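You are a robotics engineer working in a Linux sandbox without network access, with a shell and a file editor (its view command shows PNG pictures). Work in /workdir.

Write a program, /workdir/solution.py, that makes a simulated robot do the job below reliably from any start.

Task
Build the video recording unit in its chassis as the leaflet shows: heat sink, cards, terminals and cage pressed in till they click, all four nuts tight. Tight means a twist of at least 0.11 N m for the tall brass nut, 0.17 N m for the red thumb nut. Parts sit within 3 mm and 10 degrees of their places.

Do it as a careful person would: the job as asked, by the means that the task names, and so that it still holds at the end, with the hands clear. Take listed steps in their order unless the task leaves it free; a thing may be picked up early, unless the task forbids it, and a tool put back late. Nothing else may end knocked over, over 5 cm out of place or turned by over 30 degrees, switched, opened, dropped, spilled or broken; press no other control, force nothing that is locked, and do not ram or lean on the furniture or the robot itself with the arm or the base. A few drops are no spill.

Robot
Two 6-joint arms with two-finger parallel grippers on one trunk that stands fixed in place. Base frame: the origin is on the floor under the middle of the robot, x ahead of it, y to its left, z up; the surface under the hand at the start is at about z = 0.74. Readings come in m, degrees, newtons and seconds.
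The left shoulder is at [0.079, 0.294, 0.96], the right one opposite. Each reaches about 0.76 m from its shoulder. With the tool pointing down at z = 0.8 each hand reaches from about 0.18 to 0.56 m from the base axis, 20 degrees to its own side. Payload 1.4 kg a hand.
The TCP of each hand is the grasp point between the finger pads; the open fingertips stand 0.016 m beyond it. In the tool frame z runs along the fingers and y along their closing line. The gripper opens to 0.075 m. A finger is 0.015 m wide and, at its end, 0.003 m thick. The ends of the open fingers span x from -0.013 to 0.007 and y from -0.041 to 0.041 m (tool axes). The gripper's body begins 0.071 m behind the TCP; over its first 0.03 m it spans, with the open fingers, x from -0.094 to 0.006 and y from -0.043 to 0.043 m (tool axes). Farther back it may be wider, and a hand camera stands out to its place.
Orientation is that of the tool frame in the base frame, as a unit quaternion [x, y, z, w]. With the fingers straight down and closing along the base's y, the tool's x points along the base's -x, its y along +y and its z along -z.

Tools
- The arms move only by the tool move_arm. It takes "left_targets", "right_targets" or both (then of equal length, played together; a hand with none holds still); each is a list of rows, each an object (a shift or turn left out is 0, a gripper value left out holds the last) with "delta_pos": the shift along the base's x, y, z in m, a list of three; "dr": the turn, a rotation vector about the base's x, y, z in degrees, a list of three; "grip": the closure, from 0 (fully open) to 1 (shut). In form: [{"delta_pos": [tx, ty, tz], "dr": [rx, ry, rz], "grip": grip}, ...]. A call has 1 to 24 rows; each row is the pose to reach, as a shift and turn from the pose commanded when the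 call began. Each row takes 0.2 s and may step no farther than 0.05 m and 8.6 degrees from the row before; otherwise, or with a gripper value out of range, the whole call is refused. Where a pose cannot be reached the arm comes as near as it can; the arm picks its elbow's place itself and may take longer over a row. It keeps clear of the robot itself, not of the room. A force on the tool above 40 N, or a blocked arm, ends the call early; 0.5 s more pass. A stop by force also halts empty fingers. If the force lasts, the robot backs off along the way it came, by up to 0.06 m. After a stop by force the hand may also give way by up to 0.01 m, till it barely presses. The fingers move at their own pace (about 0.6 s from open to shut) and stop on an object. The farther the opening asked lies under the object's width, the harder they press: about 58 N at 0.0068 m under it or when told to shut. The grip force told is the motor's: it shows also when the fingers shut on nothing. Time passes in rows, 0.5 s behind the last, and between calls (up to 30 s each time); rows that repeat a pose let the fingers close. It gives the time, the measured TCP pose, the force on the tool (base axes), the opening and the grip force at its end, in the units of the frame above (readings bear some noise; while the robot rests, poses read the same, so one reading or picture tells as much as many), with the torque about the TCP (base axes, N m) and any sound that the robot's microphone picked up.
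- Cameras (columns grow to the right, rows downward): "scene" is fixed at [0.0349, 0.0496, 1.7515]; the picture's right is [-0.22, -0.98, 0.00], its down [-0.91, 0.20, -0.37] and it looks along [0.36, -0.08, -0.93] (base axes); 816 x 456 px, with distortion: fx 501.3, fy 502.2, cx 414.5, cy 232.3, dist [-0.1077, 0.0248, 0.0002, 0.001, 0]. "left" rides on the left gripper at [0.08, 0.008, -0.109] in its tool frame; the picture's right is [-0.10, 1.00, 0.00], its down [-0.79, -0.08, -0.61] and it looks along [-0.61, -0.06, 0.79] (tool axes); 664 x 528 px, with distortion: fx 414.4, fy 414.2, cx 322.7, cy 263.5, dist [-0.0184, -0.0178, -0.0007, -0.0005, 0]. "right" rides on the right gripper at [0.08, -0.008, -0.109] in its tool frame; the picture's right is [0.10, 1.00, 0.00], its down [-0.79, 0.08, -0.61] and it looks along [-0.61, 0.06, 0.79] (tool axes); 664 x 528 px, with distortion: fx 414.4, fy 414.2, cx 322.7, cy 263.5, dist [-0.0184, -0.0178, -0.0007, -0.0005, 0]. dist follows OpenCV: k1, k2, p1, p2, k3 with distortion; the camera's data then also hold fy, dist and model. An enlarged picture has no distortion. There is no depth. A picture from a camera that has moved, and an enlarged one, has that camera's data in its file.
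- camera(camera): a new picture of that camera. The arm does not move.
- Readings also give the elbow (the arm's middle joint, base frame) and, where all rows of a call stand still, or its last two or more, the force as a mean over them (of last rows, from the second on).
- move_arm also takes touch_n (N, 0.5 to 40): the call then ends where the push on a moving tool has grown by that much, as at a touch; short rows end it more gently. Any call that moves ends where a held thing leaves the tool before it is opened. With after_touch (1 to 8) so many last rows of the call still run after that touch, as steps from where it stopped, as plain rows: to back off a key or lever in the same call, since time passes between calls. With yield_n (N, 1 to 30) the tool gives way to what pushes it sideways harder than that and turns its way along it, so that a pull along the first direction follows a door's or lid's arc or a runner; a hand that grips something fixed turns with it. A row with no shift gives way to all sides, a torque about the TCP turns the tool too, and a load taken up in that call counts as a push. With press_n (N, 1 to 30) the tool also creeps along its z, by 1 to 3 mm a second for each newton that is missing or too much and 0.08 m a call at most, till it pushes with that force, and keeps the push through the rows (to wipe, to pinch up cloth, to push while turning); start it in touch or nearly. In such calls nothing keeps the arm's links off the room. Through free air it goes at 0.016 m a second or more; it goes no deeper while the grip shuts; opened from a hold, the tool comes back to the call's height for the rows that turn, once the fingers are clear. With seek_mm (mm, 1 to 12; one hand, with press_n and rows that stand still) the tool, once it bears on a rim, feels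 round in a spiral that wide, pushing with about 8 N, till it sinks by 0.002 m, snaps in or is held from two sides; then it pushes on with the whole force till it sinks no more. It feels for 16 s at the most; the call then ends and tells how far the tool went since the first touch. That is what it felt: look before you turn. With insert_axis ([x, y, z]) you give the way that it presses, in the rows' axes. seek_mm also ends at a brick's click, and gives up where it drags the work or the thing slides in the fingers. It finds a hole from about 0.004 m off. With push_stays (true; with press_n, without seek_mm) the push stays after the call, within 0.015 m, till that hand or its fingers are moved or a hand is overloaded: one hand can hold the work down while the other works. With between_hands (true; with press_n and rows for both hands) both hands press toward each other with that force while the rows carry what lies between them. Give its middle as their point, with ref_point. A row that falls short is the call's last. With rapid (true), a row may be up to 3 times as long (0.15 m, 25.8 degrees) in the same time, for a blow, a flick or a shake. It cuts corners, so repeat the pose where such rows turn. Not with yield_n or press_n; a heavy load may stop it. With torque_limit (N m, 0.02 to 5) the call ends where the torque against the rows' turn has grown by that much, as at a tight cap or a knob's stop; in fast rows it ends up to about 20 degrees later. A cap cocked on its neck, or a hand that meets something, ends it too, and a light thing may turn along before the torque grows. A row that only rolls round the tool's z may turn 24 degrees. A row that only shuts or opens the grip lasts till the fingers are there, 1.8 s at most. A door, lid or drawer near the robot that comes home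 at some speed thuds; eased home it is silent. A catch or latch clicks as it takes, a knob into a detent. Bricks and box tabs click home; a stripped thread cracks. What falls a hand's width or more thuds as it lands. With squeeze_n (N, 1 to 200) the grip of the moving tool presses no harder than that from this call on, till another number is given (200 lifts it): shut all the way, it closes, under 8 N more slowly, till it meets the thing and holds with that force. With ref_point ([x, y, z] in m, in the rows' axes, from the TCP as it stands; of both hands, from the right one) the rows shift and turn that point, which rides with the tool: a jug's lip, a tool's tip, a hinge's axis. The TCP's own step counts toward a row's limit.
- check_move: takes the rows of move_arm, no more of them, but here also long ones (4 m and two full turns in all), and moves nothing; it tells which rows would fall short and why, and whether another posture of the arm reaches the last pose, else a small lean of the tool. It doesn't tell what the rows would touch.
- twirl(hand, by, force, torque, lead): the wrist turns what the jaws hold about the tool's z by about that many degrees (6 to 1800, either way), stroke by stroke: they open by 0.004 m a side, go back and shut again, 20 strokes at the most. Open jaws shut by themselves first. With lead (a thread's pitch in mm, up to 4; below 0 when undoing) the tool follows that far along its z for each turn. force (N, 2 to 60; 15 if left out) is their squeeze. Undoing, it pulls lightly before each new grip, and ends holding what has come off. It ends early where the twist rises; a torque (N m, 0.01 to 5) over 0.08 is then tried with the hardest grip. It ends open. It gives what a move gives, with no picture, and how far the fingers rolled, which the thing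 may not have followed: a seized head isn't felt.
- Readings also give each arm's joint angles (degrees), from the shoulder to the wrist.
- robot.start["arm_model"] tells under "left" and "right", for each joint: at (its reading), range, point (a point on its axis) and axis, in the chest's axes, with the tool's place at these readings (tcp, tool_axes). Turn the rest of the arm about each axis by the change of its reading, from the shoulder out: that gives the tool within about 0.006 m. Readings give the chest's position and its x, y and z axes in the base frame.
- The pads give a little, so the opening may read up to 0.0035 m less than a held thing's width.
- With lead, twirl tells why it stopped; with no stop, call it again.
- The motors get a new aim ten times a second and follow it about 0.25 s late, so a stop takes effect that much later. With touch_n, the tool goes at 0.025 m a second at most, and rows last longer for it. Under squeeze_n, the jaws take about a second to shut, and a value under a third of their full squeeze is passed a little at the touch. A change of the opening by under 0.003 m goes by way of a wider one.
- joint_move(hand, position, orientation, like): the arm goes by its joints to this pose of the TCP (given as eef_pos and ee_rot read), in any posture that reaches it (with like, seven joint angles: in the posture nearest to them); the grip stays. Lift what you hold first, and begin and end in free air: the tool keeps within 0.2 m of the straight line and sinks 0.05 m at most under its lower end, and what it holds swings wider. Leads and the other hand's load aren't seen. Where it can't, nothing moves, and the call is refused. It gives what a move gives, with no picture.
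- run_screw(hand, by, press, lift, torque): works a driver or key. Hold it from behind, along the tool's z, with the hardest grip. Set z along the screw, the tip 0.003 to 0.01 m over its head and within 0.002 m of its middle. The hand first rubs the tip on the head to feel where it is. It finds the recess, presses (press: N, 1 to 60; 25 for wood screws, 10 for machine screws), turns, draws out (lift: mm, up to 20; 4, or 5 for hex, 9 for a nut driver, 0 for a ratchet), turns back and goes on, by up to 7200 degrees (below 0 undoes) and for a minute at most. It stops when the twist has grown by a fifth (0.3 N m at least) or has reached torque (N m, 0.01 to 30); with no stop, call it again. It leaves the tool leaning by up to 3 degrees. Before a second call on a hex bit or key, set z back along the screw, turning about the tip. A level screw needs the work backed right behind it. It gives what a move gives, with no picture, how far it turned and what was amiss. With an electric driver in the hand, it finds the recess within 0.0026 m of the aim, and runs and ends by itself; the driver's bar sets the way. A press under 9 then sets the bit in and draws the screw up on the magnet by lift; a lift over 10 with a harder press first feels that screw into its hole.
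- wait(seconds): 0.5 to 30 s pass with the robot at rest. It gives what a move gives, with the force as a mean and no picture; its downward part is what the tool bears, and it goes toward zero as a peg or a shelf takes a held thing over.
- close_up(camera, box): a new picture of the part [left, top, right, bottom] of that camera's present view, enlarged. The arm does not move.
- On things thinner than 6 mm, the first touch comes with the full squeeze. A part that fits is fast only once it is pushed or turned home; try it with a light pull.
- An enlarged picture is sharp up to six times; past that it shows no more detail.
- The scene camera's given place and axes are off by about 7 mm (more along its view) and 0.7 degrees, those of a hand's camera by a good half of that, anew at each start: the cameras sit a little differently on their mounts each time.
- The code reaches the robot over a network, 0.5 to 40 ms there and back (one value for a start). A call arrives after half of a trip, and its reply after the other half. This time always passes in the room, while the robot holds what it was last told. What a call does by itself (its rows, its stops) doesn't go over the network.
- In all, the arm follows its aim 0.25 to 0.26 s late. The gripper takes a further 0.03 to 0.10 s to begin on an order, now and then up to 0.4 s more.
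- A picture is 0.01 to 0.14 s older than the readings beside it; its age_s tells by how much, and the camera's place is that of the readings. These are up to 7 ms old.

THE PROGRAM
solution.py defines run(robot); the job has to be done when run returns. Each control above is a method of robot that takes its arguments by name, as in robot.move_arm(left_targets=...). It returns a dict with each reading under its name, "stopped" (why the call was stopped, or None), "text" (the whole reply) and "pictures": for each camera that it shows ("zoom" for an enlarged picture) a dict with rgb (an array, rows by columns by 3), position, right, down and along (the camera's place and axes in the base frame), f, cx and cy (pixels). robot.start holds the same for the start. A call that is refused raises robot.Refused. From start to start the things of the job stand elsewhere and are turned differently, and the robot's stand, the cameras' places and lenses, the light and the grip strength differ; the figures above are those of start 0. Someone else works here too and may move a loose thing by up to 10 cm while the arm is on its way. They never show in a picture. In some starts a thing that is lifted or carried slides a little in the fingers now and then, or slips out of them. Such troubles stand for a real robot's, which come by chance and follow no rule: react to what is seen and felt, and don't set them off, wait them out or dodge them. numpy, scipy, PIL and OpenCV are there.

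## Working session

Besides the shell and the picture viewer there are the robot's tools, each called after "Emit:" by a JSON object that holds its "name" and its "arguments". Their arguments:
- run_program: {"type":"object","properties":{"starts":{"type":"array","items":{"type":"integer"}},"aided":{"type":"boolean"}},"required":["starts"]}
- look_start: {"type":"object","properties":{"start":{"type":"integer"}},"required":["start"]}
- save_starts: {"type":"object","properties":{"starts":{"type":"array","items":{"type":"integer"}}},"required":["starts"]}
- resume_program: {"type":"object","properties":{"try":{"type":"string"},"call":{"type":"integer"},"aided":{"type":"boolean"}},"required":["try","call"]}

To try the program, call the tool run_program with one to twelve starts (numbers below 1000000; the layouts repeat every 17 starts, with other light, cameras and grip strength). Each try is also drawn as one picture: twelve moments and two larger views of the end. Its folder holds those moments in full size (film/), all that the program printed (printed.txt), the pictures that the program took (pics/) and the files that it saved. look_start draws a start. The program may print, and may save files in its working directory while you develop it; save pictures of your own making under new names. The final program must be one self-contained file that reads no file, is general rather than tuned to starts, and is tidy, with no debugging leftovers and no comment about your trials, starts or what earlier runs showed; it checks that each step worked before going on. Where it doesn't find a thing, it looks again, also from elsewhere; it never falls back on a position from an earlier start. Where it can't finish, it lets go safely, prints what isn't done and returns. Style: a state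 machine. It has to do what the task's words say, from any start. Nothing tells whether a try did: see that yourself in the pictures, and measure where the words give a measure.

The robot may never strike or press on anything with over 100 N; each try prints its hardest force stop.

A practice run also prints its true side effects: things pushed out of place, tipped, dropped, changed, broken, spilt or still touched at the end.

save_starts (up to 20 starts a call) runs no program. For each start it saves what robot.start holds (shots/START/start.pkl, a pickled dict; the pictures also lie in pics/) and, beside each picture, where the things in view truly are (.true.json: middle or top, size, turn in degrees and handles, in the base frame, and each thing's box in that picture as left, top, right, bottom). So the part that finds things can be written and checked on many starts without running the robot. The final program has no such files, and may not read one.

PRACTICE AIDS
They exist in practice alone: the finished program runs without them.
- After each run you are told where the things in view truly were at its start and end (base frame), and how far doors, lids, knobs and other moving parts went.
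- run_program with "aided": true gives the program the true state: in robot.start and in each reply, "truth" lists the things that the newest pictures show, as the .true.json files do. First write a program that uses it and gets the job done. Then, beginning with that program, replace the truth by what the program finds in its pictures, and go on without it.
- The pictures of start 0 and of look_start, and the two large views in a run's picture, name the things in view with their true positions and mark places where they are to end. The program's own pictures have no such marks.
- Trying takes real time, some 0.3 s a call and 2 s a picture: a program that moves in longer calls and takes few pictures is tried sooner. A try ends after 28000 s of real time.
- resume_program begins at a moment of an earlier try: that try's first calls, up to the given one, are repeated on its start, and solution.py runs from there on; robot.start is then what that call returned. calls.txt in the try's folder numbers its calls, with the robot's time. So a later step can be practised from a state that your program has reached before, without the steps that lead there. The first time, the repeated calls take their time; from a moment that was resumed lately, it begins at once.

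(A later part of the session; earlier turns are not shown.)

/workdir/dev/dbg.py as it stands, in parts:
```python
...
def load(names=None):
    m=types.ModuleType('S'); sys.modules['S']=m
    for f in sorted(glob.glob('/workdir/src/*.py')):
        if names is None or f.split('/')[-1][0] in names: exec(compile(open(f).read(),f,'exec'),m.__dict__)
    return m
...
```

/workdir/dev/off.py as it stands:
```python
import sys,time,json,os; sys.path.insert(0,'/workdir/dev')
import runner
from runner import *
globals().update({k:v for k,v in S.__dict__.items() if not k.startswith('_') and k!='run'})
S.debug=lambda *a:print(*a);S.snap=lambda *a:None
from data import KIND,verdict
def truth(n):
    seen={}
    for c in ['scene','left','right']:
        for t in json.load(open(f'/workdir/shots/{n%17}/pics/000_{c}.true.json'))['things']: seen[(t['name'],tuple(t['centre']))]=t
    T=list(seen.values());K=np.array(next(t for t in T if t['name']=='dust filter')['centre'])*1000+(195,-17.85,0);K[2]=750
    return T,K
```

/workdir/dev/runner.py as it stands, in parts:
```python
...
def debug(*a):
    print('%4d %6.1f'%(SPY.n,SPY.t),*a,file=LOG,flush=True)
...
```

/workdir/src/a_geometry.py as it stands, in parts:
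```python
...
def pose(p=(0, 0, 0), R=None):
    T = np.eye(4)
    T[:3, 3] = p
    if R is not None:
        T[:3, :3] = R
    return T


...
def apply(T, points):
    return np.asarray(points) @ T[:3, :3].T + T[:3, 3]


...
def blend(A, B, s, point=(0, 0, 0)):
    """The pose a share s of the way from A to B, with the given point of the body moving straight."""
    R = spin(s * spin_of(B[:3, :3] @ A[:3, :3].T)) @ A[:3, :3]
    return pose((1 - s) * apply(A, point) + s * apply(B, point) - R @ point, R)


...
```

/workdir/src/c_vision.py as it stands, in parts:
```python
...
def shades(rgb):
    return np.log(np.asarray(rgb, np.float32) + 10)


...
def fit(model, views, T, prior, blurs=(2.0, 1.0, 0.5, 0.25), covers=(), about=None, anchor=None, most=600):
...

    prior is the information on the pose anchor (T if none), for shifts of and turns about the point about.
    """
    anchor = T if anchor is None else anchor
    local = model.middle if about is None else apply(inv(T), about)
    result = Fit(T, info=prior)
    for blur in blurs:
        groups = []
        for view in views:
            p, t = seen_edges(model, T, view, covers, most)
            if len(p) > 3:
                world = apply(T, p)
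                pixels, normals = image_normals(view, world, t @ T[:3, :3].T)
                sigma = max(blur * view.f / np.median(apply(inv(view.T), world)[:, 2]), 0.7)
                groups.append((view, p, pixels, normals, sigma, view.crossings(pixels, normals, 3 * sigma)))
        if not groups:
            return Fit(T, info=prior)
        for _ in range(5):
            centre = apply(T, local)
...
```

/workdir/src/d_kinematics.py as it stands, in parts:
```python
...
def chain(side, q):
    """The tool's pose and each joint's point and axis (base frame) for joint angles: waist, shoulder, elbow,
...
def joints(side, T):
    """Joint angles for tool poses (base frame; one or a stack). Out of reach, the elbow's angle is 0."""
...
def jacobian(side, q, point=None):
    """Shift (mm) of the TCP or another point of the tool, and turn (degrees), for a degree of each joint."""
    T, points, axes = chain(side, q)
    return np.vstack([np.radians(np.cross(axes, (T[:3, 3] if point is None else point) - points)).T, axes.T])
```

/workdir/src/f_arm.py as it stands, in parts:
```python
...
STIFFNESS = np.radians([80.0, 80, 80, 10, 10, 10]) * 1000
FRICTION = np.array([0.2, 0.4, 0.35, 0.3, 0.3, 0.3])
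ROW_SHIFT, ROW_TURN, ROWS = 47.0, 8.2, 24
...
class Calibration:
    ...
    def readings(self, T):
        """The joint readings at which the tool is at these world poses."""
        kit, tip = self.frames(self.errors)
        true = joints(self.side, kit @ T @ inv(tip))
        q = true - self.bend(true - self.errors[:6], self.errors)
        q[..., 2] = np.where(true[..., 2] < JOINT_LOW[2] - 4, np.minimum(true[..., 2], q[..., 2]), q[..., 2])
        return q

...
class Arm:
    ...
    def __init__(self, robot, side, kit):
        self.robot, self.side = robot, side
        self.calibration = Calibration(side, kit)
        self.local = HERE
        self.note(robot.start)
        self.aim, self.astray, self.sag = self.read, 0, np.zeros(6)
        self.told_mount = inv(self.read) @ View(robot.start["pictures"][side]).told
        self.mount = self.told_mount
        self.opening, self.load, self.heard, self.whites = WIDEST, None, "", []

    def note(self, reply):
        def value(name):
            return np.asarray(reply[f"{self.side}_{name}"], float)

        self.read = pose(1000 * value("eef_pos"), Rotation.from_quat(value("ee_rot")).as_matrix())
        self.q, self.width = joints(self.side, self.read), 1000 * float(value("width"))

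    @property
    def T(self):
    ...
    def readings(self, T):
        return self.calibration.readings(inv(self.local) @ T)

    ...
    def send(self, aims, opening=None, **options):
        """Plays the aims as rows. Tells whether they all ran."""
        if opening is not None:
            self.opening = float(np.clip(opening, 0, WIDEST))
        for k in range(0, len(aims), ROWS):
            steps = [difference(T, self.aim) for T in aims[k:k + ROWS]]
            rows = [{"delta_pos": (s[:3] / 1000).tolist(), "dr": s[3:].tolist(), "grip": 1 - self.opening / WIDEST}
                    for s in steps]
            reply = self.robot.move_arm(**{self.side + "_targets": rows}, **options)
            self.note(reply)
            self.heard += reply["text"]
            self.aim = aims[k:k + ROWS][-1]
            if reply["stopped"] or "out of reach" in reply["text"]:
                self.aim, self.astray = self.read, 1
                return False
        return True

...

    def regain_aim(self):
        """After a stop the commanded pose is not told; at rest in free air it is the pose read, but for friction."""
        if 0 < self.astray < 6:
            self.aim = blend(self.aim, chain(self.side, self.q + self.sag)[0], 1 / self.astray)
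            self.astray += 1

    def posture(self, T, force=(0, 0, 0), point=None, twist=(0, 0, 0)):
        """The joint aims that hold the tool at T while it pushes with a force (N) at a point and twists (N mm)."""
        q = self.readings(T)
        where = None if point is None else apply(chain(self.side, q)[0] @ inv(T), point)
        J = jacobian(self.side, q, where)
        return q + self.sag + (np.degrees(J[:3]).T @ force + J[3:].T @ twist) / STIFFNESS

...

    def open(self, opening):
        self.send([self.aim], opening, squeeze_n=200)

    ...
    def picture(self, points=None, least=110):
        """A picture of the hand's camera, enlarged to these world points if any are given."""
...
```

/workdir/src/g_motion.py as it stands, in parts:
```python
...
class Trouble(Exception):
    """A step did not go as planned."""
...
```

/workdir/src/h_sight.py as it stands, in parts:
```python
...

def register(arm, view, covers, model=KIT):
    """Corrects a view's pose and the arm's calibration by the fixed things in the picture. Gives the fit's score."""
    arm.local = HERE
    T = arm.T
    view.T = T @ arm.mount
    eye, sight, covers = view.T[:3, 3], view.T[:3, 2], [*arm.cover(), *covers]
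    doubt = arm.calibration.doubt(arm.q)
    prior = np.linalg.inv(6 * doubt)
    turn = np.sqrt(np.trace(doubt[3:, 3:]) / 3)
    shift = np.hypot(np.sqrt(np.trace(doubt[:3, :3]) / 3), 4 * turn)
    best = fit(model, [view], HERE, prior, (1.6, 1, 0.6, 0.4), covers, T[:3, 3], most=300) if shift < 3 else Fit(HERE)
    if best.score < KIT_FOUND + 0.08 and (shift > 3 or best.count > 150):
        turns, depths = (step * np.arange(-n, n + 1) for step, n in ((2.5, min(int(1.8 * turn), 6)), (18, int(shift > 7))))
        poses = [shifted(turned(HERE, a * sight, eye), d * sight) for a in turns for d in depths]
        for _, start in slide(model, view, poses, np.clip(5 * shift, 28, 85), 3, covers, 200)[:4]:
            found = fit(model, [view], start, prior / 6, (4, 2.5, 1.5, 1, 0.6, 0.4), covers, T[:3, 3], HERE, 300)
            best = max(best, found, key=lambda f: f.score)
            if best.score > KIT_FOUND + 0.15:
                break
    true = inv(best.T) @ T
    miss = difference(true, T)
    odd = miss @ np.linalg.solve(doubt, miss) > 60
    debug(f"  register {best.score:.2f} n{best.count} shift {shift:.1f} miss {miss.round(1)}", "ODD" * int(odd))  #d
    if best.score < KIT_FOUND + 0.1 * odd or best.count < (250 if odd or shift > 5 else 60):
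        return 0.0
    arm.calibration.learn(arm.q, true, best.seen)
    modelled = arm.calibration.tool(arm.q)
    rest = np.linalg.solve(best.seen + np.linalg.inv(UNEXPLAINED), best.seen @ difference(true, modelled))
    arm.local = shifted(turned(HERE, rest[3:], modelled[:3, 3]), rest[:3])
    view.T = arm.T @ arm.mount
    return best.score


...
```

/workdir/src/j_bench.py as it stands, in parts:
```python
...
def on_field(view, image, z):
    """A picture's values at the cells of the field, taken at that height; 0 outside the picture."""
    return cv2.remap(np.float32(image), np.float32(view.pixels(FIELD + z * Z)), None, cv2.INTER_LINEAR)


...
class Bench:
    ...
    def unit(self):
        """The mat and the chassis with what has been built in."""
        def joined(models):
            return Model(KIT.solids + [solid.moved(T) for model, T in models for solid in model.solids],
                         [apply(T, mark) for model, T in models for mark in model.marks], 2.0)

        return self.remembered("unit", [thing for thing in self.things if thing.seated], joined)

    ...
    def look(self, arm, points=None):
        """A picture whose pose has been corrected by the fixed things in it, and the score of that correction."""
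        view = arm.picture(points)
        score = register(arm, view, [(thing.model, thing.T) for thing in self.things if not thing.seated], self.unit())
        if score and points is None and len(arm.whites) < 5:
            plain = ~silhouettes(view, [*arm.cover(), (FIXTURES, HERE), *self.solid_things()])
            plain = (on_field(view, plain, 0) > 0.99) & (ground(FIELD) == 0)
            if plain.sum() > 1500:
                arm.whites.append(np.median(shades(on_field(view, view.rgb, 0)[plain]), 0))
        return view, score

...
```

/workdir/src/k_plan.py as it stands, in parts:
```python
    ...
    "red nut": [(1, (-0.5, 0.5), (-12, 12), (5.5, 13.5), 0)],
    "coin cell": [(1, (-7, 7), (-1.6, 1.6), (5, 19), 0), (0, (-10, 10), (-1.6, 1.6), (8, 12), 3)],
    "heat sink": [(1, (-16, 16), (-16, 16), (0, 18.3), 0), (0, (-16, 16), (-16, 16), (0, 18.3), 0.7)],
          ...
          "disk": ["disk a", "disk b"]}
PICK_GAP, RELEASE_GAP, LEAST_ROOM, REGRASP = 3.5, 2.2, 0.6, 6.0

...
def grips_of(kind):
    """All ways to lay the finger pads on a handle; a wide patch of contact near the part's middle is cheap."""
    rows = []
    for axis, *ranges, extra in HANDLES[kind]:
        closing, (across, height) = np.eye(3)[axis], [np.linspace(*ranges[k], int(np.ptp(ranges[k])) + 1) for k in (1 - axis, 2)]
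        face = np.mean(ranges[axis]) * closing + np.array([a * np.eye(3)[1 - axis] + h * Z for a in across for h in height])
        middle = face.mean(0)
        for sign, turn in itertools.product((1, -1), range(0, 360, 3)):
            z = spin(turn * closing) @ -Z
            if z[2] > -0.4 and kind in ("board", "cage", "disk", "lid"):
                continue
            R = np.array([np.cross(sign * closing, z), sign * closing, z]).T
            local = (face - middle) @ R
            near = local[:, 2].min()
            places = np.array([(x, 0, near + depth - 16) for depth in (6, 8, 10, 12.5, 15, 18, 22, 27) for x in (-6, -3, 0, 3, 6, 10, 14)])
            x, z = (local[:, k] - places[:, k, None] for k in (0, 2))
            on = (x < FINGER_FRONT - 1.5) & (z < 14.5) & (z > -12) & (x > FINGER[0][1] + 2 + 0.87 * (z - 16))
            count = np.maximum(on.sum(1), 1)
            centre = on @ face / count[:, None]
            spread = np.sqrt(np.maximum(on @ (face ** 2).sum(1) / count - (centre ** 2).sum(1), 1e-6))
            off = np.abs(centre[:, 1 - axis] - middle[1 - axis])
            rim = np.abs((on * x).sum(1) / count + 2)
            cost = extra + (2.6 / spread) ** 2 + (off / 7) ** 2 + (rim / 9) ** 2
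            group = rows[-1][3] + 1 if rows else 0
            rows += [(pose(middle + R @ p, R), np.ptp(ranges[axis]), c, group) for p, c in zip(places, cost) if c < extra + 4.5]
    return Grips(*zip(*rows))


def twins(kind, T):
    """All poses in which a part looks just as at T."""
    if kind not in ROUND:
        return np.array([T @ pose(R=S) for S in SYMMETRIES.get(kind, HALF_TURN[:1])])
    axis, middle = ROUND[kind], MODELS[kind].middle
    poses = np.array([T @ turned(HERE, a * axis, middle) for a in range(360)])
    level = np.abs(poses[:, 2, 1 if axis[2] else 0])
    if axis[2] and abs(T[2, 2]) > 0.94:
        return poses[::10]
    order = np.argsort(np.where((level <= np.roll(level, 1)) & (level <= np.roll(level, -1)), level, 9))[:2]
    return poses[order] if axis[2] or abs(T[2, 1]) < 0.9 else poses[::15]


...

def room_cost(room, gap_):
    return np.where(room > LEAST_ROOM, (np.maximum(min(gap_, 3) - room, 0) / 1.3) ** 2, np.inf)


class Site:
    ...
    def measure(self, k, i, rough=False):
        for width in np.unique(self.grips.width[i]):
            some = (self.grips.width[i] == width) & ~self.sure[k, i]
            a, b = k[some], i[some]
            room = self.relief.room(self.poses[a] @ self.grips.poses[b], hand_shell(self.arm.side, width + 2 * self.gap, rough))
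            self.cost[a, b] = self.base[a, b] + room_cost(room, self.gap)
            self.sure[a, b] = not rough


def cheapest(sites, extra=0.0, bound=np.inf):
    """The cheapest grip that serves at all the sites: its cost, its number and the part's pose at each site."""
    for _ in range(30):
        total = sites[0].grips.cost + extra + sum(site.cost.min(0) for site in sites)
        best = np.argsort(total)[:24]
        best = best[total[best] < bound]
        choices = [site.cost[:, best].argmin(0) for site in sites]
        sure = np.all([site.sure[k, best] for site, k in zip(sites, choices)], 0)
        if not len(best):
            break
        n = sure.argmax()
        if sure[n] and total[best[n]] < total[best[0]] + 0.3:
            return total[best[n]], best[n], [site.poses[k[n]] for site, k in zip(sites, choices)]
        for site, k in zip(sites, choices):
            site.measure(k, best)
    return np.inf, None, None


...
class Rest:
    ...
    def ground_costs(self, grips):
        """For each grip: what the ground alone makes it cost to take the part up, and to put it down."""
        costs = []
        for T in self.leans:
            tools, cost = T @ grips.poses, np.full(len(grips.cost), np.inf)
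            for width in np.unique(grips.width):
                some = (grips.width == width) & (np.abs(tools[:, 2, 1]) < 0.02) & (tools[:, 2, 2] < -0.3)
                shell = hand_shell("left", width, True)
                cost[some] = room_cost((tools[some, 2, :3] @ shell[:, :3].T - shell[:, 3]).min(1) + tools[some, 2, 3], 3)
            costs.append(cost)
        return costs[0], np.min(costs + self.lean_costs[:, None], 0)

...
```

View /workdir/start0/pics/000_scene.png

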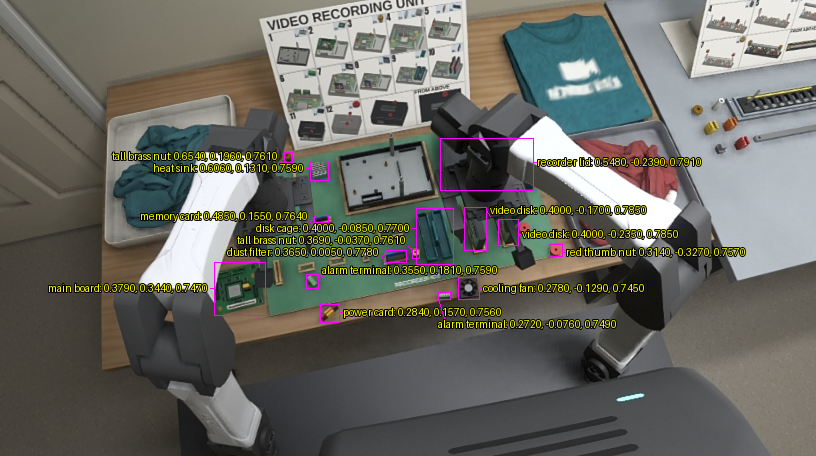

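```bash
cd /workdir; export OMP_NUM_THREADS=1; time python tmp/t30.py 0,1,2,3 v 2>&1 | sed 's/\] /]\n/g' | cut -c1-260; ls tmp/*.png | head -30; ls runs
```

```text
== 0 [0. 0. 0.]
boar[direct 4.8; pick [(1.2), inf]
seat [(0.7), (1.5)]; 5l w12 26>27]
bras[direct 2.2; pick [(1.0), (1.0)]
seat [(1.6), (2.4)]; 2l w16 29>29]
bras[direct 3.6; pick [(2.6), inf]
seat [(1.0), (1.6)]; 4l w16 35>36]
coin[direct 2.5; pick [(0.8), (0.9)]
seat [(1.6), (1.6)]; 2l w3 27>27]
heat[direct 3.1; pick [(1.2), inf]
seat [(2.0), (3.7)]; 3l w32 33>32]
powe[direct 0.9; pick [(0.6), (0.7)]
seat [(0.3), (2.8)]; 1l w10 20>21]
memo[direct 0.7; pick [(0.2), (3.4)]
seat [(0.6), (5.4)]; 1l w4 21>21]
term[direct inf; pick [(0.6), (1.1)]
seat [inf, inf]; FAIL at [-205.  191.    9.]
up [ 0. -0.  1.]]
term[direct inf; pick [(0.6), (0.6)]
seat [(2.0), (3.3)]; 10r w10 2>3 grou; direct 3.1; pick [(0.6), (0.6)]
seat [(2.0), (3.3)]; 3l w24 32>32]
fan[direct inf; pick [(5.2), inf]
seat [(0.2), (0.6)]; 23l w40 8>11 grou; direct inf; pick [(1.0), inf]
seat [(0.2), (0.6)]; 10l w40 39>47 grou; direct 0.7; pick [(0.7), inf]
seat [(0.2), (0.6)]; 1l w40 11>11]
filt[direct 0.3; pick [(0.2), (0.2)]
seat [(0.3), (0.9)]; 0l w3 8>8]
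cage[direct 1.0; pick [(0.6), (0.6)]
seat [(5.8), (0.5)]; 1r w3 20>21]
disk[direct 0.8; pick [(1.4), (0.2)]
seat [(1.4), (0.4)]; 1r w15 23>23]
disk[direct 0.6; pick [(9.2), (0.2)]
seat [(2.5), (0.3)]; 1r w15 21>21]
lid[direct inf; pick [inf, (0.7)]
seat [(2.4), (3.3)]; 14r w26 6>5 grou; direct 6.0; pick [inf, (0.3)]
seat [(2.4), (3.3)]; 6r w26 48>48]
red [direct 3.5; pick [(4.2), (1.0)]
seat [(2.9), (2.2)]; 3r w24 34>36]
red [direct 1.3; pick [(3.6), (1.1)]
seat [(1.2), (1.1)]; 1r w24 16>14]
43s
== 1 [50. 50.  0.]
boar[direct 6.5; pick [(3.5), inf]
seat [(1.6), inf]; 7l w8 23>23]
bras[direct 3.2; pick [(1.1), (1.7)]
seat [(2.1), (3.9)]; 3l w16 35>36]
bras[direct 2.9; pick [(1.8), inf]
seat [(1.1), (3.3)]; 3l w16 29>30]
coin[direct inf; pick [(0.8), (2.0)]
seat [inf, inf]; FAIL at [-170.   78.   10.]
up [0. 0. 1.]]
heat[direct 3.2; pick [(0.9), inf]
seat [(2.5), (7.3)]; 3l w32 27>26]
powe[direct inf; pick [(1.6), (3.3)]
seat [(0.7), inf]; 25l w42 9>8 grou; direct inf; pick [(1.6), inf]
seat [(0.7), inf]; 16l w42 41>48 powe; direct 1.7; pick [(0.6), inf]
seat [(0.9), inf]; 2l w10 26>26]
memo[direct 1.8; pick [(0.3), inf]
seat [(1.4), inf]; 2l w4 26>26]
term[direct inf; pick [(1.2), inf]
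seat [inf, inf]; FAIL at [-271.  292.    2.]
up [-0.  1. -0.]]
term[direct 4.6; pick [(0.6), inf]
seat [(3.1), inf]; 5l w24 39>39]
fan[direct 0.8; pick [(0.7), (2.8)]
seat [(0.3), (2.5)]; 1l w40 17>18]
filt[direct 0.8; pick [(0.2), (0.2)]
seat [(0.6), (2.8)]; 1l w3 21>21]
cage[direct 3.6; pick [(0.6), (0.6)]
seat [inf, (2.0)]; 4r w3 35>36]
disk[direct 3.5; pick [(0.8), (0.2)]
seat [(1.9), (2.0)]; 3l w15 39>39]
disk[direct 2.5; pick [(4.1), (0.2)]
seat [(2.5), (1.4)]; 2r w15 36>36]
lid[direct inf; pick [inf, inf]
seat [(7.9), inf]; FAIL at [   0. -219.   41.]
up [-0.  0.  1.]]
red [direct 6.1; pick [(1.0), (1.0)]
seat [(3.5), (4.3)]; 6l w24 44>45]
red [direct 2.6; pick [inf, (1.0)]
seat [(1.6), (2.0)]; 3r w24 29>29]
18s
== 2 [  50. -100.    0.]
boar[direct inf; pick [(2.2), inf]
seat [(6.0), (0.7)]; 15l w18 47>48 grou; direct 4.8; pick [(4.8), (1.2)]
seat [(6.0), (0.7)]; 5r w12 27>27]
bras[direct 3.4; pick [(1.4), (1.0)]
seat [(4.8), (2.1)]; 3r w16 35>36]
bras[direct inf; pick [inf, inf]
seat [(1.8), (1.2)]; FAIL at [128. 221.   1.]
up [-0.  0.  1.]]
coin[direct 1.7; pick [(0.9), (0.8)]
seat [inf, (1.1)]; 2r w3 21>21]
heat[direct 8.8; pick [(2.0), (5.5)]
seat [(6.0), (2.5)]; 9l w32 33>48]
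powe[direct inf; pick [inf, inf]
seat [(2.5), (1.4)]; FAIL at [-212.  319.   -5.]
up [0.25 0.97 0.04]]
memo[direct inf; pick [(0.4), (2.0)]
seat [(5.2), (3.2)]; 20l w4 12>12 memo; direct inf; pick [(0.4), (2.0)]
seat [(5.2), (3.2)]; 20l w4 12>12 memo; direct inf; pick [(0.4), (2.0)]
seat [(5.2), (3.2)]; 20l w4 12>12 memo; direct inf; pick [(0.4), (2.0)]
seat [(5.2), (3.2)]; 20l w4 12>12 memo; direct inf; pick [(0.4), (2.0)]
seat [(5.2), (3.2)]; 20l w4 12>12 memo]
term[direct inf; pick [(1.5), (0.5)]
seat [inf, inf]; FAIL at [-168.   34.    9.]
up [-0. -0.  1.]]
fan[direct 4.8; pick [(3.4), (0.7)]
seat [(1.7), (0.3)]; 5l w40 42>39]
filt[direct 0.8; pick [(0.3), (0.2)]
seat [(2.2), (0.6)]; 1r w3 3>3]
cage[direct 3.3; pick [(2.8), (2.0)]
seat [inf, (0.3)]; 3r w3 22>21]
disk[direct 0.7; pick [inf, (0.2)]
seat [inf, (0.4)]; 1r w15 21>21]
disk[direct 0.6; pick [inf, (0.2)]
seat [inf, (0.3)]; 1r w15 21>21]
lid[direct inf; pick [inf, inf]
seat [inf, inf]; FAIL at [   8. -222.   41.]
up [ 0. -0.  1.]]
red [direct 3.7; pick [(2.5), (1.0)]
seat [inf, (2.2)]; 4r w24 35>36]
red [direct 1.0; pick [inf, (1.0)]
seat [(3.2), (1.0)]; 1r w24 6>5]
29s
== 3 [-100.  100.    0.]
boar[direct 1.2; pick [(1.0), inf]
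seat [(0.7), (0.7)]; 1l w18 14>14]
bras[direct 1.0; pick [(1.0), (1.0)]
seat [(1.0), inf]; 1l w16 8>8]
bras[direct inf; pick [(3.3), inf]
seat [(1.0), (1.4)]; FAIL at [-217.  332.    1.]
up [ 0.    0.01 -1.  ]]
coin[direct inf; pick [(0.8), (0.9)]
seat [(0.7), (0.7)]; 15l w3 5>5 coin; direct inf; pick [(0.8), (0.9)]
seat [(0.7), (0.7)]; 15l w3 5>5 coin; direct inf; pick [(0.8), (0.9)]
seat [(0.7), (0.7)]; 15l w3 5>5 coin; direct inf; pick [(0.8), (0.9)]
seat [(0.7), (0.7)]; 15l w3 5>5 coin; direct inf; pick [(0.8), (0.9)]
seat [(0.7), (0.7)]; 15l w3 5>5 coin]
heat[direct 0.9; pick [(0.6), (2.6)]
seat [(0.7), (1.6)]; 1l w32 9>8]
powe[direct inf; pick [(5.5), inf]
seat [(0.2), (2.5)]; 19l w42 12>14 grou; direct 6.5; pick [(1.6), inf]
seat [(0.2), (2.5)]; 7l w42 32>57]
memo[direct 0.7; pick [(0.3), (2.4)]
seat [(0.6), (0.4)]; 1l w4 21>21]
term[direct 0.9; pick [(0.6), (0.8)]
seat [(0.5), (2.9)]; 1l w10 12>11]
term[direct 1.4; pick [(0.6), (4.5)]
seat [(0.8), (2.6)]; 1l w10 23>23]
fan[direct 0.3; pick [(0.3), (2.6)]
seat [(0.2), (0.3)]; 0l w40 8>8]
filt[direct 0.2; pick [(0.2), (0.2)]
seat [(0.2), (0.4)]; 0l w3 0>0]
cage[direct 0.3; pick [(0.2), (0.2)]
seat [(0.2), (0.2)]; 0l w3 6>5]
disk[direct 0.2; pick [(0.2), (0.2)]
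seat [(0.2), (0.2)]; 0l w15 2>2]
disk[direct 0.2; pick [(0.2), (0.2)]
seat [(0.2), (0.2)]; 0l w15 2>2]
lid[direct 0.9; pick [(1.6), (0.2)]
seat [(0.2), (0.7)]; 1r w26 23>23]
red [direct 1.0; pick [(1.0), (1.0)]
seat [(1.0), (1.7)]; 1l w24 2>3]
red [direct inf; pick [inf, inf]
seat [(1.0), (1.0)]; FAIL at [-281. -148.   -3.]
up [0. 0. 1.]]
28s
tmp/a.png
tmp/b.png
tmp/c.png
tmp/r0.png
tmp/r8.png
tmp/sheet0.png
tmp/sheet1.png
tmp/sheet2.png
002_start0
003_start0
004_start0
004_start3
005_start8
005_start9
006_start3
006_start8
007_start0
007_start12
007_start3
007_start8
008_start14
008_start6
008_start9
009_start2
009_start3
010_start12
010_start16
010_start3
010_start6
011_start0
011_start1
011_start10
011_start11
011_start13
011_start14
011_start2
011_start4
011_start5
011_start7
011_start8
011_start9
012_start0
012_start1
012_start12
012_start13
012_start14
012_start16
012_start2
012_start3
012_start5
012_start6
012_start7
012_start9
real	1m59.893s
user	1m56.728s
sys	0m1.106s
```

```bash
cd /workdir; python - <<'E'
import re
p='src/k_plan.py';s=open(p).read()
s=s.replace('''"coin cell": [(1, (-7, 7), (-1.6, 1.6), (5, 19), 0), (0, (-10, 10), (-1.6, 1.6), (8, 12), 3)],''','''"coin cell": [(1, (-7.5, 7.5), (-1.6, 1.6), (2, 19), 0)],''')
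s=s.replace('''            if z[2] > -0.4 and kind in ("board", "cage", "disk", "lid"):
                continue''','''            if z[2] > -0.4 and kind in ("board", "cage", "disk", "lid") or turn and kind == "coin cell":
                continue''')
s=s.replace('''    level = np.abs(poses[:, 2, 1 if axis[2] else 0])
    if axis[2] and abs(T[2, 2]) > 0.94:
        return poses[::10]
    order = np.argsort(np.where((level <= np.roll(level, 1)) & (level <= np.roll(level, -1)), level, 9))[:2]
    return poses[order] if axis[2] or abs(T[2, 1]) < 0.9 else poses[::15]
''','''    if kind == "coin cell":
        return poses[::3]
    if abs(T[2, 2]) > 0.94:
        return poses[::10]
    level = np.abs(poses[:, 2, 1])
    return poses[np.argsort(np.where((level <= np.roll(level, 1)) & (level <= np.roll(level, -1)), level, 9))[:2]]
''')
s=s.replace('''PICK_GAP, RELEASE_GAP, LEAST_ROOM, REGRASP = 3.5, 2.2, 0.6, 6.0''','''PICK_GAP, RELEASE_GAP, LEAST_ROOM, REGRASP = 3.0, 0.8, 0.2, 6.0''')
s=s.replace('''def room_cost(room, gap_):
    return np.where(room > LEAST_ROOM, (np.maximum(min(gap_, 3) - room, 0) / 1.3) ** 2, np.inf)''','''def room_cost(room):
    return np.where(room > LEAST_ROOM, (np.maximum(3 - room, 0) / 1.4) ** 2, np.inf)''')
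s=s.replace('room_cost(room, self.gap)','room_cost(room)').replace('+ tools[some, 2, 3], 3)','+ tools[some, 2, 3])')
s=s.replace('''    for _ in range(30):
        total = sites[0].grips.cost + extra + sum(site.cost.min(0) for site in sites)
        best = np.argsort(total)[:24]''','''    for batch in range(20, 400, 10):
        total = sites[0].grips.cost + extra + sum(site.cost.min(0) for site in sites)
        best = np.argsort(total)[:batch]''')
open(p,'w').write(s)
E
export OMP_NUM_THREADS=1; (python tmp/t30.py 0,1 | fold -w 250 > tmp/o1.txt 2>&1 &  python tmp/t30.py 2,3 | fold -w 250 > tmp/o2.txt 2>&1; wait); cat tmp/o1.txt tmp/o2.txt
```

```text
== 0 [0. 0. 0.]
boar[5l w12 26>27] bras[3l w16 29>29] bras[4l w16 35>36] coin[3l w3 0>27] heat[3l w32 33>32] powe[2l w10 20>21] memo[1l w4 21>21] term[FAIL at [-205.  191.    9.] up [ 0. -0.  1.]] term[9l w10 0>0 grou; 3l w24 32>32] fan[FAIL at [-283. -116.   -4.] u
p [ 1.   -0.06  0.07]] filt[1l w3 8>8] cage[1r w3 20>21] disk[1r w15 23>23] disk[1r w15 21>21] lid[13r w26 9>9 grou; 7r w26 48>48] red [4r w24 34>36] red [2r w24 25>23] 39s
== 1 [50. 50.  0.]
boar[6l w8 23>23] bras[4l w16 35>36] bras[3l w16 29>30] coin[FAIL at [-170.   78.   10.] up [0. 0. 1.]] heat[3l w32 27>26] powe[25l w42 9>8 grou; 15l w42 41>48 powe; 2l w10 26>26] memo[2l w4 23>23] term[FAIL at [-271.  292.    2.] up [-0.  1. -0.]] t
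erm[4l w24 39>39] fan[1l w40 17>17] filt[1l w3 21>21] cage[4r w3 35>36] disk[4l w15 39>39] disk[3r w15 36>36] lid[FAIL at [   0. -219.   41.] up [-0.  0.  1.]] red [6l w24 45>45] red [3r w24 30>29] 19s
== 2 [  50. -100.    0.]
boar[16l w18 47>48 grou; 5r w12 27>27] bras[3r w16 35>36] bras[FAIL at [128. 221.   1.] up [-0.  0.  1.]] coin[1r w3 0>21] heat[10l w32 33>48] powe[FAIL at [-212.  319.   -5.] up [0.25 0.97 0.04]] memo[19l w4 12>12 memo; 19l w4 12>12 memo; 19l w4 12>
12 memo; 19l w4 12>12 memo; 19l w4 12>12 memo] term[FAIL at [-168.   34.    9.] up [-0. -0.  1.]] fan[5l w40 42>39] filt[1r w3 3>3] cage[4r w3 25>23] disk[1r w15 23>23] disk[1r w15 21>21] lid[FAIL at [   8. -222.   41.] up [ 0. -0.  1.]] red [4r w24 
35>36] red [1r w24 9>8] 30s
== 3 [-100.  100.    0.]
boar[1l w18 14>14] bras[1l w16 8>8] bras[37l w16 0>0 grou; 33l w16 51>35 grou; 13l w16 5>6 grou; 6l w16 32>57] coin[1l w3 0>18] heat[2l w32 3>3] powe[18l w42 12>14 grou; 6l w42 32>57] memo[1l w4 21>21] term[1l w10 12>11] term[1l w10 12>11] fan[0l w40
 8>8] filt[1l w3 0>0] cage[1l w3 3>2] disk[1l w15 0>0] disk[1l w15 2>2] lid[1r w26 23>23] red [1l w24 2>3] red [FAIL at [-281. -148.   -3.] up [0. 0. 1.]] 29s
```

```bash
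cd /workdir; python - <<'E'
p='src/f_arm.py';s=open(p).read()
a=s.index('    def regain_aim(self):');b=s.index('    def open(self, opening):')
s=s[:a]+'''    def posture(self, T, force=(0, 0, 0), point=(0, 0, 0), twist=(0, 0, 0)):
        """The joint aims that hold the tool at T while a point of it pushes with a force (N) and twists (N mm)."""
        q = self.readings(T)
        J = jacobian(self.side, q, apply(chain(self.side, q)[0], point))
        return q + self.sag + (np.degrees(J[:3]).T @ force + J[3:].T @ twist) / STIFFNESS

    def steer(self, postures, lead=0.7, opening=None, **options):
        """Plays joint aims as rows, each joint led by that share of its friction."""
        postures = np.array(postures)
        moves = np.diff(postures, axis=0, prepend=[self.q + self.sag])
        aims = [self.aim]
        for q in postures + lead * FRICTION * np.tanh(moves / 0.08):
            last, goal = aims[-1], chain(self.side, q)[0]
            count = int(max(np.divide(gap(last, goal), (ROW_SHIFT, ROW_TURN)))) + 1
            aims += [blend(last, goal, (k + 1) / count) for k in range(count)]
        return self.send(aims[1:], opening, **options)

    def glide(self, T, step=5.0, point=(0, 0, 0), **options):
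        """Moves a point of the tool straight to where the pose T has it, by about step mm a row."""
        start = self.T
        count = int(max(np.divide(gap(start, T, point), (step, 0.6 * step)))) + 1
        return self.steer([self.posture(blend(start, T, (k + 1) / count, point)) for k in range(count)], **options)

    def miss(self, T, point=(0, 0, 0)):
        return apply(T, point) - apply(self.T, point)

    def settle(self, T, within=(1.0, 1.0, 1.0), tries=4, point=(0, 0, 0), step=7.0):
        """Glides to a pose in free air, again till it is there, and learns how far the arm sags."""
        for attempt in range(tries):
            if (np.abs(self.miss(T, point)) < within).all() and gap(T, self.T)[1] < 1.0:
                break
            if not self.glide(T, step, point):
                raise Trouble("the arm was stopped")
            rest = self.readings(T) - self.q
            self.sag = self.sag + 0.8 * np.clip(rest - np.clip(rest, -0.6 * FRICTION, 0.6 * FRICTION), -3, 3)
            debug(f"   settle {self.miss(T, point).round(1)} {gap(T, self.T)[1]:.1f} sag {self.sag.round(1)}")  #d
        return np.abs(self.miss(T, point)).max()

'''+s[b:]
s=s.replace('''        self.aim, self.astray, self.sag = self.read, 0, np.zeros(6)''','''        self.aim, self.sag = self.read, np.zeros(6)''')
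s=s.replace('''                self.aim, self.astray = self.read, 1
''','''                self.aim = self.read
''')
s=s.replace('''        self.q, self.width = joints(self.side, self.read), 1000 * float(value("width"))
''','''        self.q, self.width = joints(self.side, self.read), 1000 * float(value("width"))
        self.force, self.moment, self.squeeze = value("force"), value("moment"), float(value("gripper_force"))
''')
open(p,'w').write(s)

p='src/h_sight.py';s=open(p).read()
s=s.replace('''def register(arm, view, covers, model=KIT):
    """Corrects a view's pose and the arm's calibration by the fixed things in the picture. Gives the fit's score."""
    arm.local = HERE
    T = arm.T
    view.T = T @ arm.mount
''','''def register(arm, views, covers, model=KIT):
    """Corrects the arm's calibration by the fixed things in pictures taken from one pose. Gives the fit's score."""
    arm.local = HERE
    T = arm.T
    for view in views[::-1]:
        view.T = T @ arm.mount
''')
s=s.replace("fit(model, [view], HERE, prior, (1.6","fit(model, views, HERE, prior, (1.6").replace("found = fit(model, [view], start, prior / 6","found = fit(model, views, start, prior / 6")
s=s.replace('''    view.T = arm.T @ arm.mount
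    return best.score''','''    for view in views:
        view.T = arm.T @ arm.mount
    return best.score''')
open(p,'w').write(s)

p='src/j_bench.py';s=open(p).read()
s=s.replace('''        """A picture whose pose has been corrected by the fixed things in it, and the score of that correction."""
        view = arm.picture(points)
        score = register(arm, view, [(thing.model, thing.T) for thing in self.things if not thing.seated], self.unit())
        if score and points is None and len(arm.whites) < 5:''','''        """A picture, enlarged to some points if any are given, with its pose corrected by the fixed things in sight."""
        view = arm.picture()
        views = [view] if points is None else [view, arm.picture(points)]
        score = register(arm, views, [(thing.model, thing.T) for thing in self.things if not thing.seated], self.unit())
        if score and len(arm.whites) < 5:''')
s=s.replace('''                arm.whites.append(np.median(shades(on_field(view, view.rgb, 0)[plain]), 0))
        return view, score''','''                arm.whites.append(np.median(shades(on_field(view, view.rgb, 0)[plain]), 0))
        return views[-1], score''')
open(p,'w').write(s)
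E
cat dev/dbg.py dev/sn.py dev/data.py; sed -n 1,12p runs/012_start0/calls.txt; python - <<'E'
import pickle
d=pickle.load(open('/workdir/shots/0/start.pkl','rb'));print(d.keys());print(d['text'][:1500])
E
```

```text
import numpy as np, cv2, pickle, glob, sys, types
from PIL import Image
np.empty(30_000_000,'u1')
np.set_printoptions(precision=2,suppress=True,linewidth=170)
def load(names=None):
    m=types.ModuleType('S'); sys.modules['S']=m
    for f in sorted(glob.glob('/workdir/src/*.py')):
        if names is None or f.split('/')[-1][0] in names: exec(compile(open(f).read(),f,'exec'),m.__dict__)
    return m
def draw(S,view,items,covers=(),gamma=0.7,scale=1):
    im=np.clip((view.rgb/255)**gamma*270,0,255).astype('u1')
    if scale!=1: im=cv2.resize(im,None,fx=scale,fy=scale,interpolation=cv2.INTER_CUBIC)
    cols=[(255,0,255),(0,255,255),(255,255,0),(255,0,0),(0,0,255),(255,128,0)]
    for k,(m,T) in enumerate(items):
        p,t=S.seen_edges(m,T,view,[c for c in covers if c[0] is not m],5000)
        if not len(p): continue
        for u in (view.pixels(S.apply(T,p))+.5)*scale-.5:
            cv2.circle(im,(int(u[0]*16),int(u[1]*16)),10,cols[k%6],-1,cv2.LINE_AA,4)
    return im
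def sheet(ims,path,cols=2,w=None):
    if w: ims=[cv2.resize(i,(w,int(i.shape[0]*w/i.shape[1])),interpolation=cv2.INTER_AREA) for i in ims]
    h=max(i.shape[0] for i in ims);w=max(i.shape[1] for i in ims)
    W=np.zeros((h*((len(ims)+cols-1)//cols),w*cols,3),'u1')
    for j,i in enumerate(ims): W[(j//cols)*h:(j//cols)*h+i.shape[0],(j%cols)*w:(j%cols)*w+i.shape[1]]=i
    Image.fromarray(W).save(path)
import sys; sys.path.insert(0,'/workdir/dev')
from dbg import *
import os
# sn.py run from to [cols] [w] [every]
r=glob.glob('/workdir/runs/'+sys.argv[1])[0];a,b=int(sys.argv[2]),int(sys.argv[3]);A=[int(x) for x in sys.argv[4:]]+[None]*3
F=[f for f in sorted(glob.glob(r+'/snaps/*.jpg')) if a<=int(os.path.basename(f)[:4])<=b][::A[2] or 1]
sheet([np.array(Image.open(f)) for f in F],'/workdir/tmp/a.png',A[0] or 5,A[1] or 360);print(len(F))
from dbg import *
import os
def views(S,run):
    L=pickle.load(open(f'{run}/log.pkl','rb'));out=[]
    for l in L:
        if 'pic' not in l: continue
        v=S.View(dict(rgb=np.array(Image.open(f"{run}/{l['pic']}")),f=l['f'],cx=l['centre'][0],cy=l['centre'][1],position=[0,0,0],right=[1,0,0],down=[0,1,0],along=[0,0,1]),l['T'])
        out.append((l,v))
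    return out
KIND={'main board':'board','coin cell':'coin cell','cooling fan':'fan','dust filter':'filter','video disk':'disk','recorder lid':'lid','tall brass nut':'brass nut','heat sink':'heat sink','memory card':'memory card','power card':'power card','alarm terminal':'terminal','disk cage':'cage','red thumb nut':'red nut'}
RUNS=[r for r in sorted(glob.glob('/workdir/runs/01[01]_start*')) if os.path.exists(r+'/log.pkl')]
def verdict(S,kind,T,t,K):
    m=S.MODELS[kind];c=np.array(t['centre'])*1000-K
    d=S.apply(T,m.middle)-c;tilt=S.angle(T[:3,2],S.Z)
    dt=abs(tilt-t['tilt'])
    if kind=='fan': dt=min(abs(S.angle(T[:3,:3]@a,S.Z)-t['tilt']) for a in (S.Y,-S.Y,S.Z,-S.Z))
    if kind=='coin cell': dt=0
    dy=0
    if kind not in S.ROUND and t['tilt']<30 and tilt<30:
        dy=np.degrees(np.arctan2(T[1,0],T[0,0]))-90-t['yaw'];p=180 if kind in S.SYMMETRIES else 360
        dy=abs((dy+p/2)%p-p/2)
    return np.linalg.norm(d),dt,dy
def vw(S,r,l): return S.View(dict(rgb=np.array(Image.open(f"{r}/{l['pic']}")),f=l['f'],cx=l['centre'][0],cy=l['centre'][1],position=[0,0,0],right=[1,0,0],down=[0,1,0],along=[0,0,1]),l['T'])
1 6.2 s move_arm
2 7.4 s move_arm
3 7.4 s close_up
4 8.8 s move_arm
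5 8.8 s close_up
6 11.0 s move_arm
7 11.1 s camera
8 15.2 s move_arm
9 15.2 s camera
10 19.8 s move_arm
11 19.8 s camera
12 20.3 s close_up
dict_keys(['stopped', 'text', 't', 'left_eef_pos', 'left_ee_rot', 'left_force', 'left_moment', 'left_width', 'left_gripper_force', 'left_joint angles', 'left_elbow', 'right_eef_pos', 'right_ee_rot', 'right_force', 'right_moment', 'right_width', 'right_gripper_force', 'right_joint angles', 'right_elbow', 'chest position', 'chest axes', 'pictures', 'arm_model'])
t: 0.0
left_eef_pos: [0.348, 0.1867, 0.97]
left_ee_rot: [0.0, 1.0, -0.003, 0.0]
left_force: [0.4, -0.5, -0.5]
left_moment: [0.03, 0.02, 0.0]
left_width: 0.0749
left_gripper_force: 0.1
left_joint angles: [18.7, 17.2, 0.0, 87.0, 75.7, 89.7, 18.7]
left_elbow: [0.1539, 0.2724, 1.2106]
right_eef_pos: [0.303, -0.1391, 0.9999]
right_ee_rot: [-0.002, 1.0, -0.001, -0.004]
right_force: [0.3, 0.8, -0.7]
right_moment: [0.05, -0.01, 0.03]
right_width: 0.0752
right_gripper_force: 0.0
right_joint angles: [29.3, 13.1, 0.0, 85.6, 81.8, 89.9, 29.1]
right_elbow: [0.1272, -0.2578, 1.2158]
chest position: [0.0, 0.0001, 0.96]
chest axes: [[1.0, 0.0, 0.0], [0.0, 1.0, 0.0], [0.0, 0.0, 1.0]]
```

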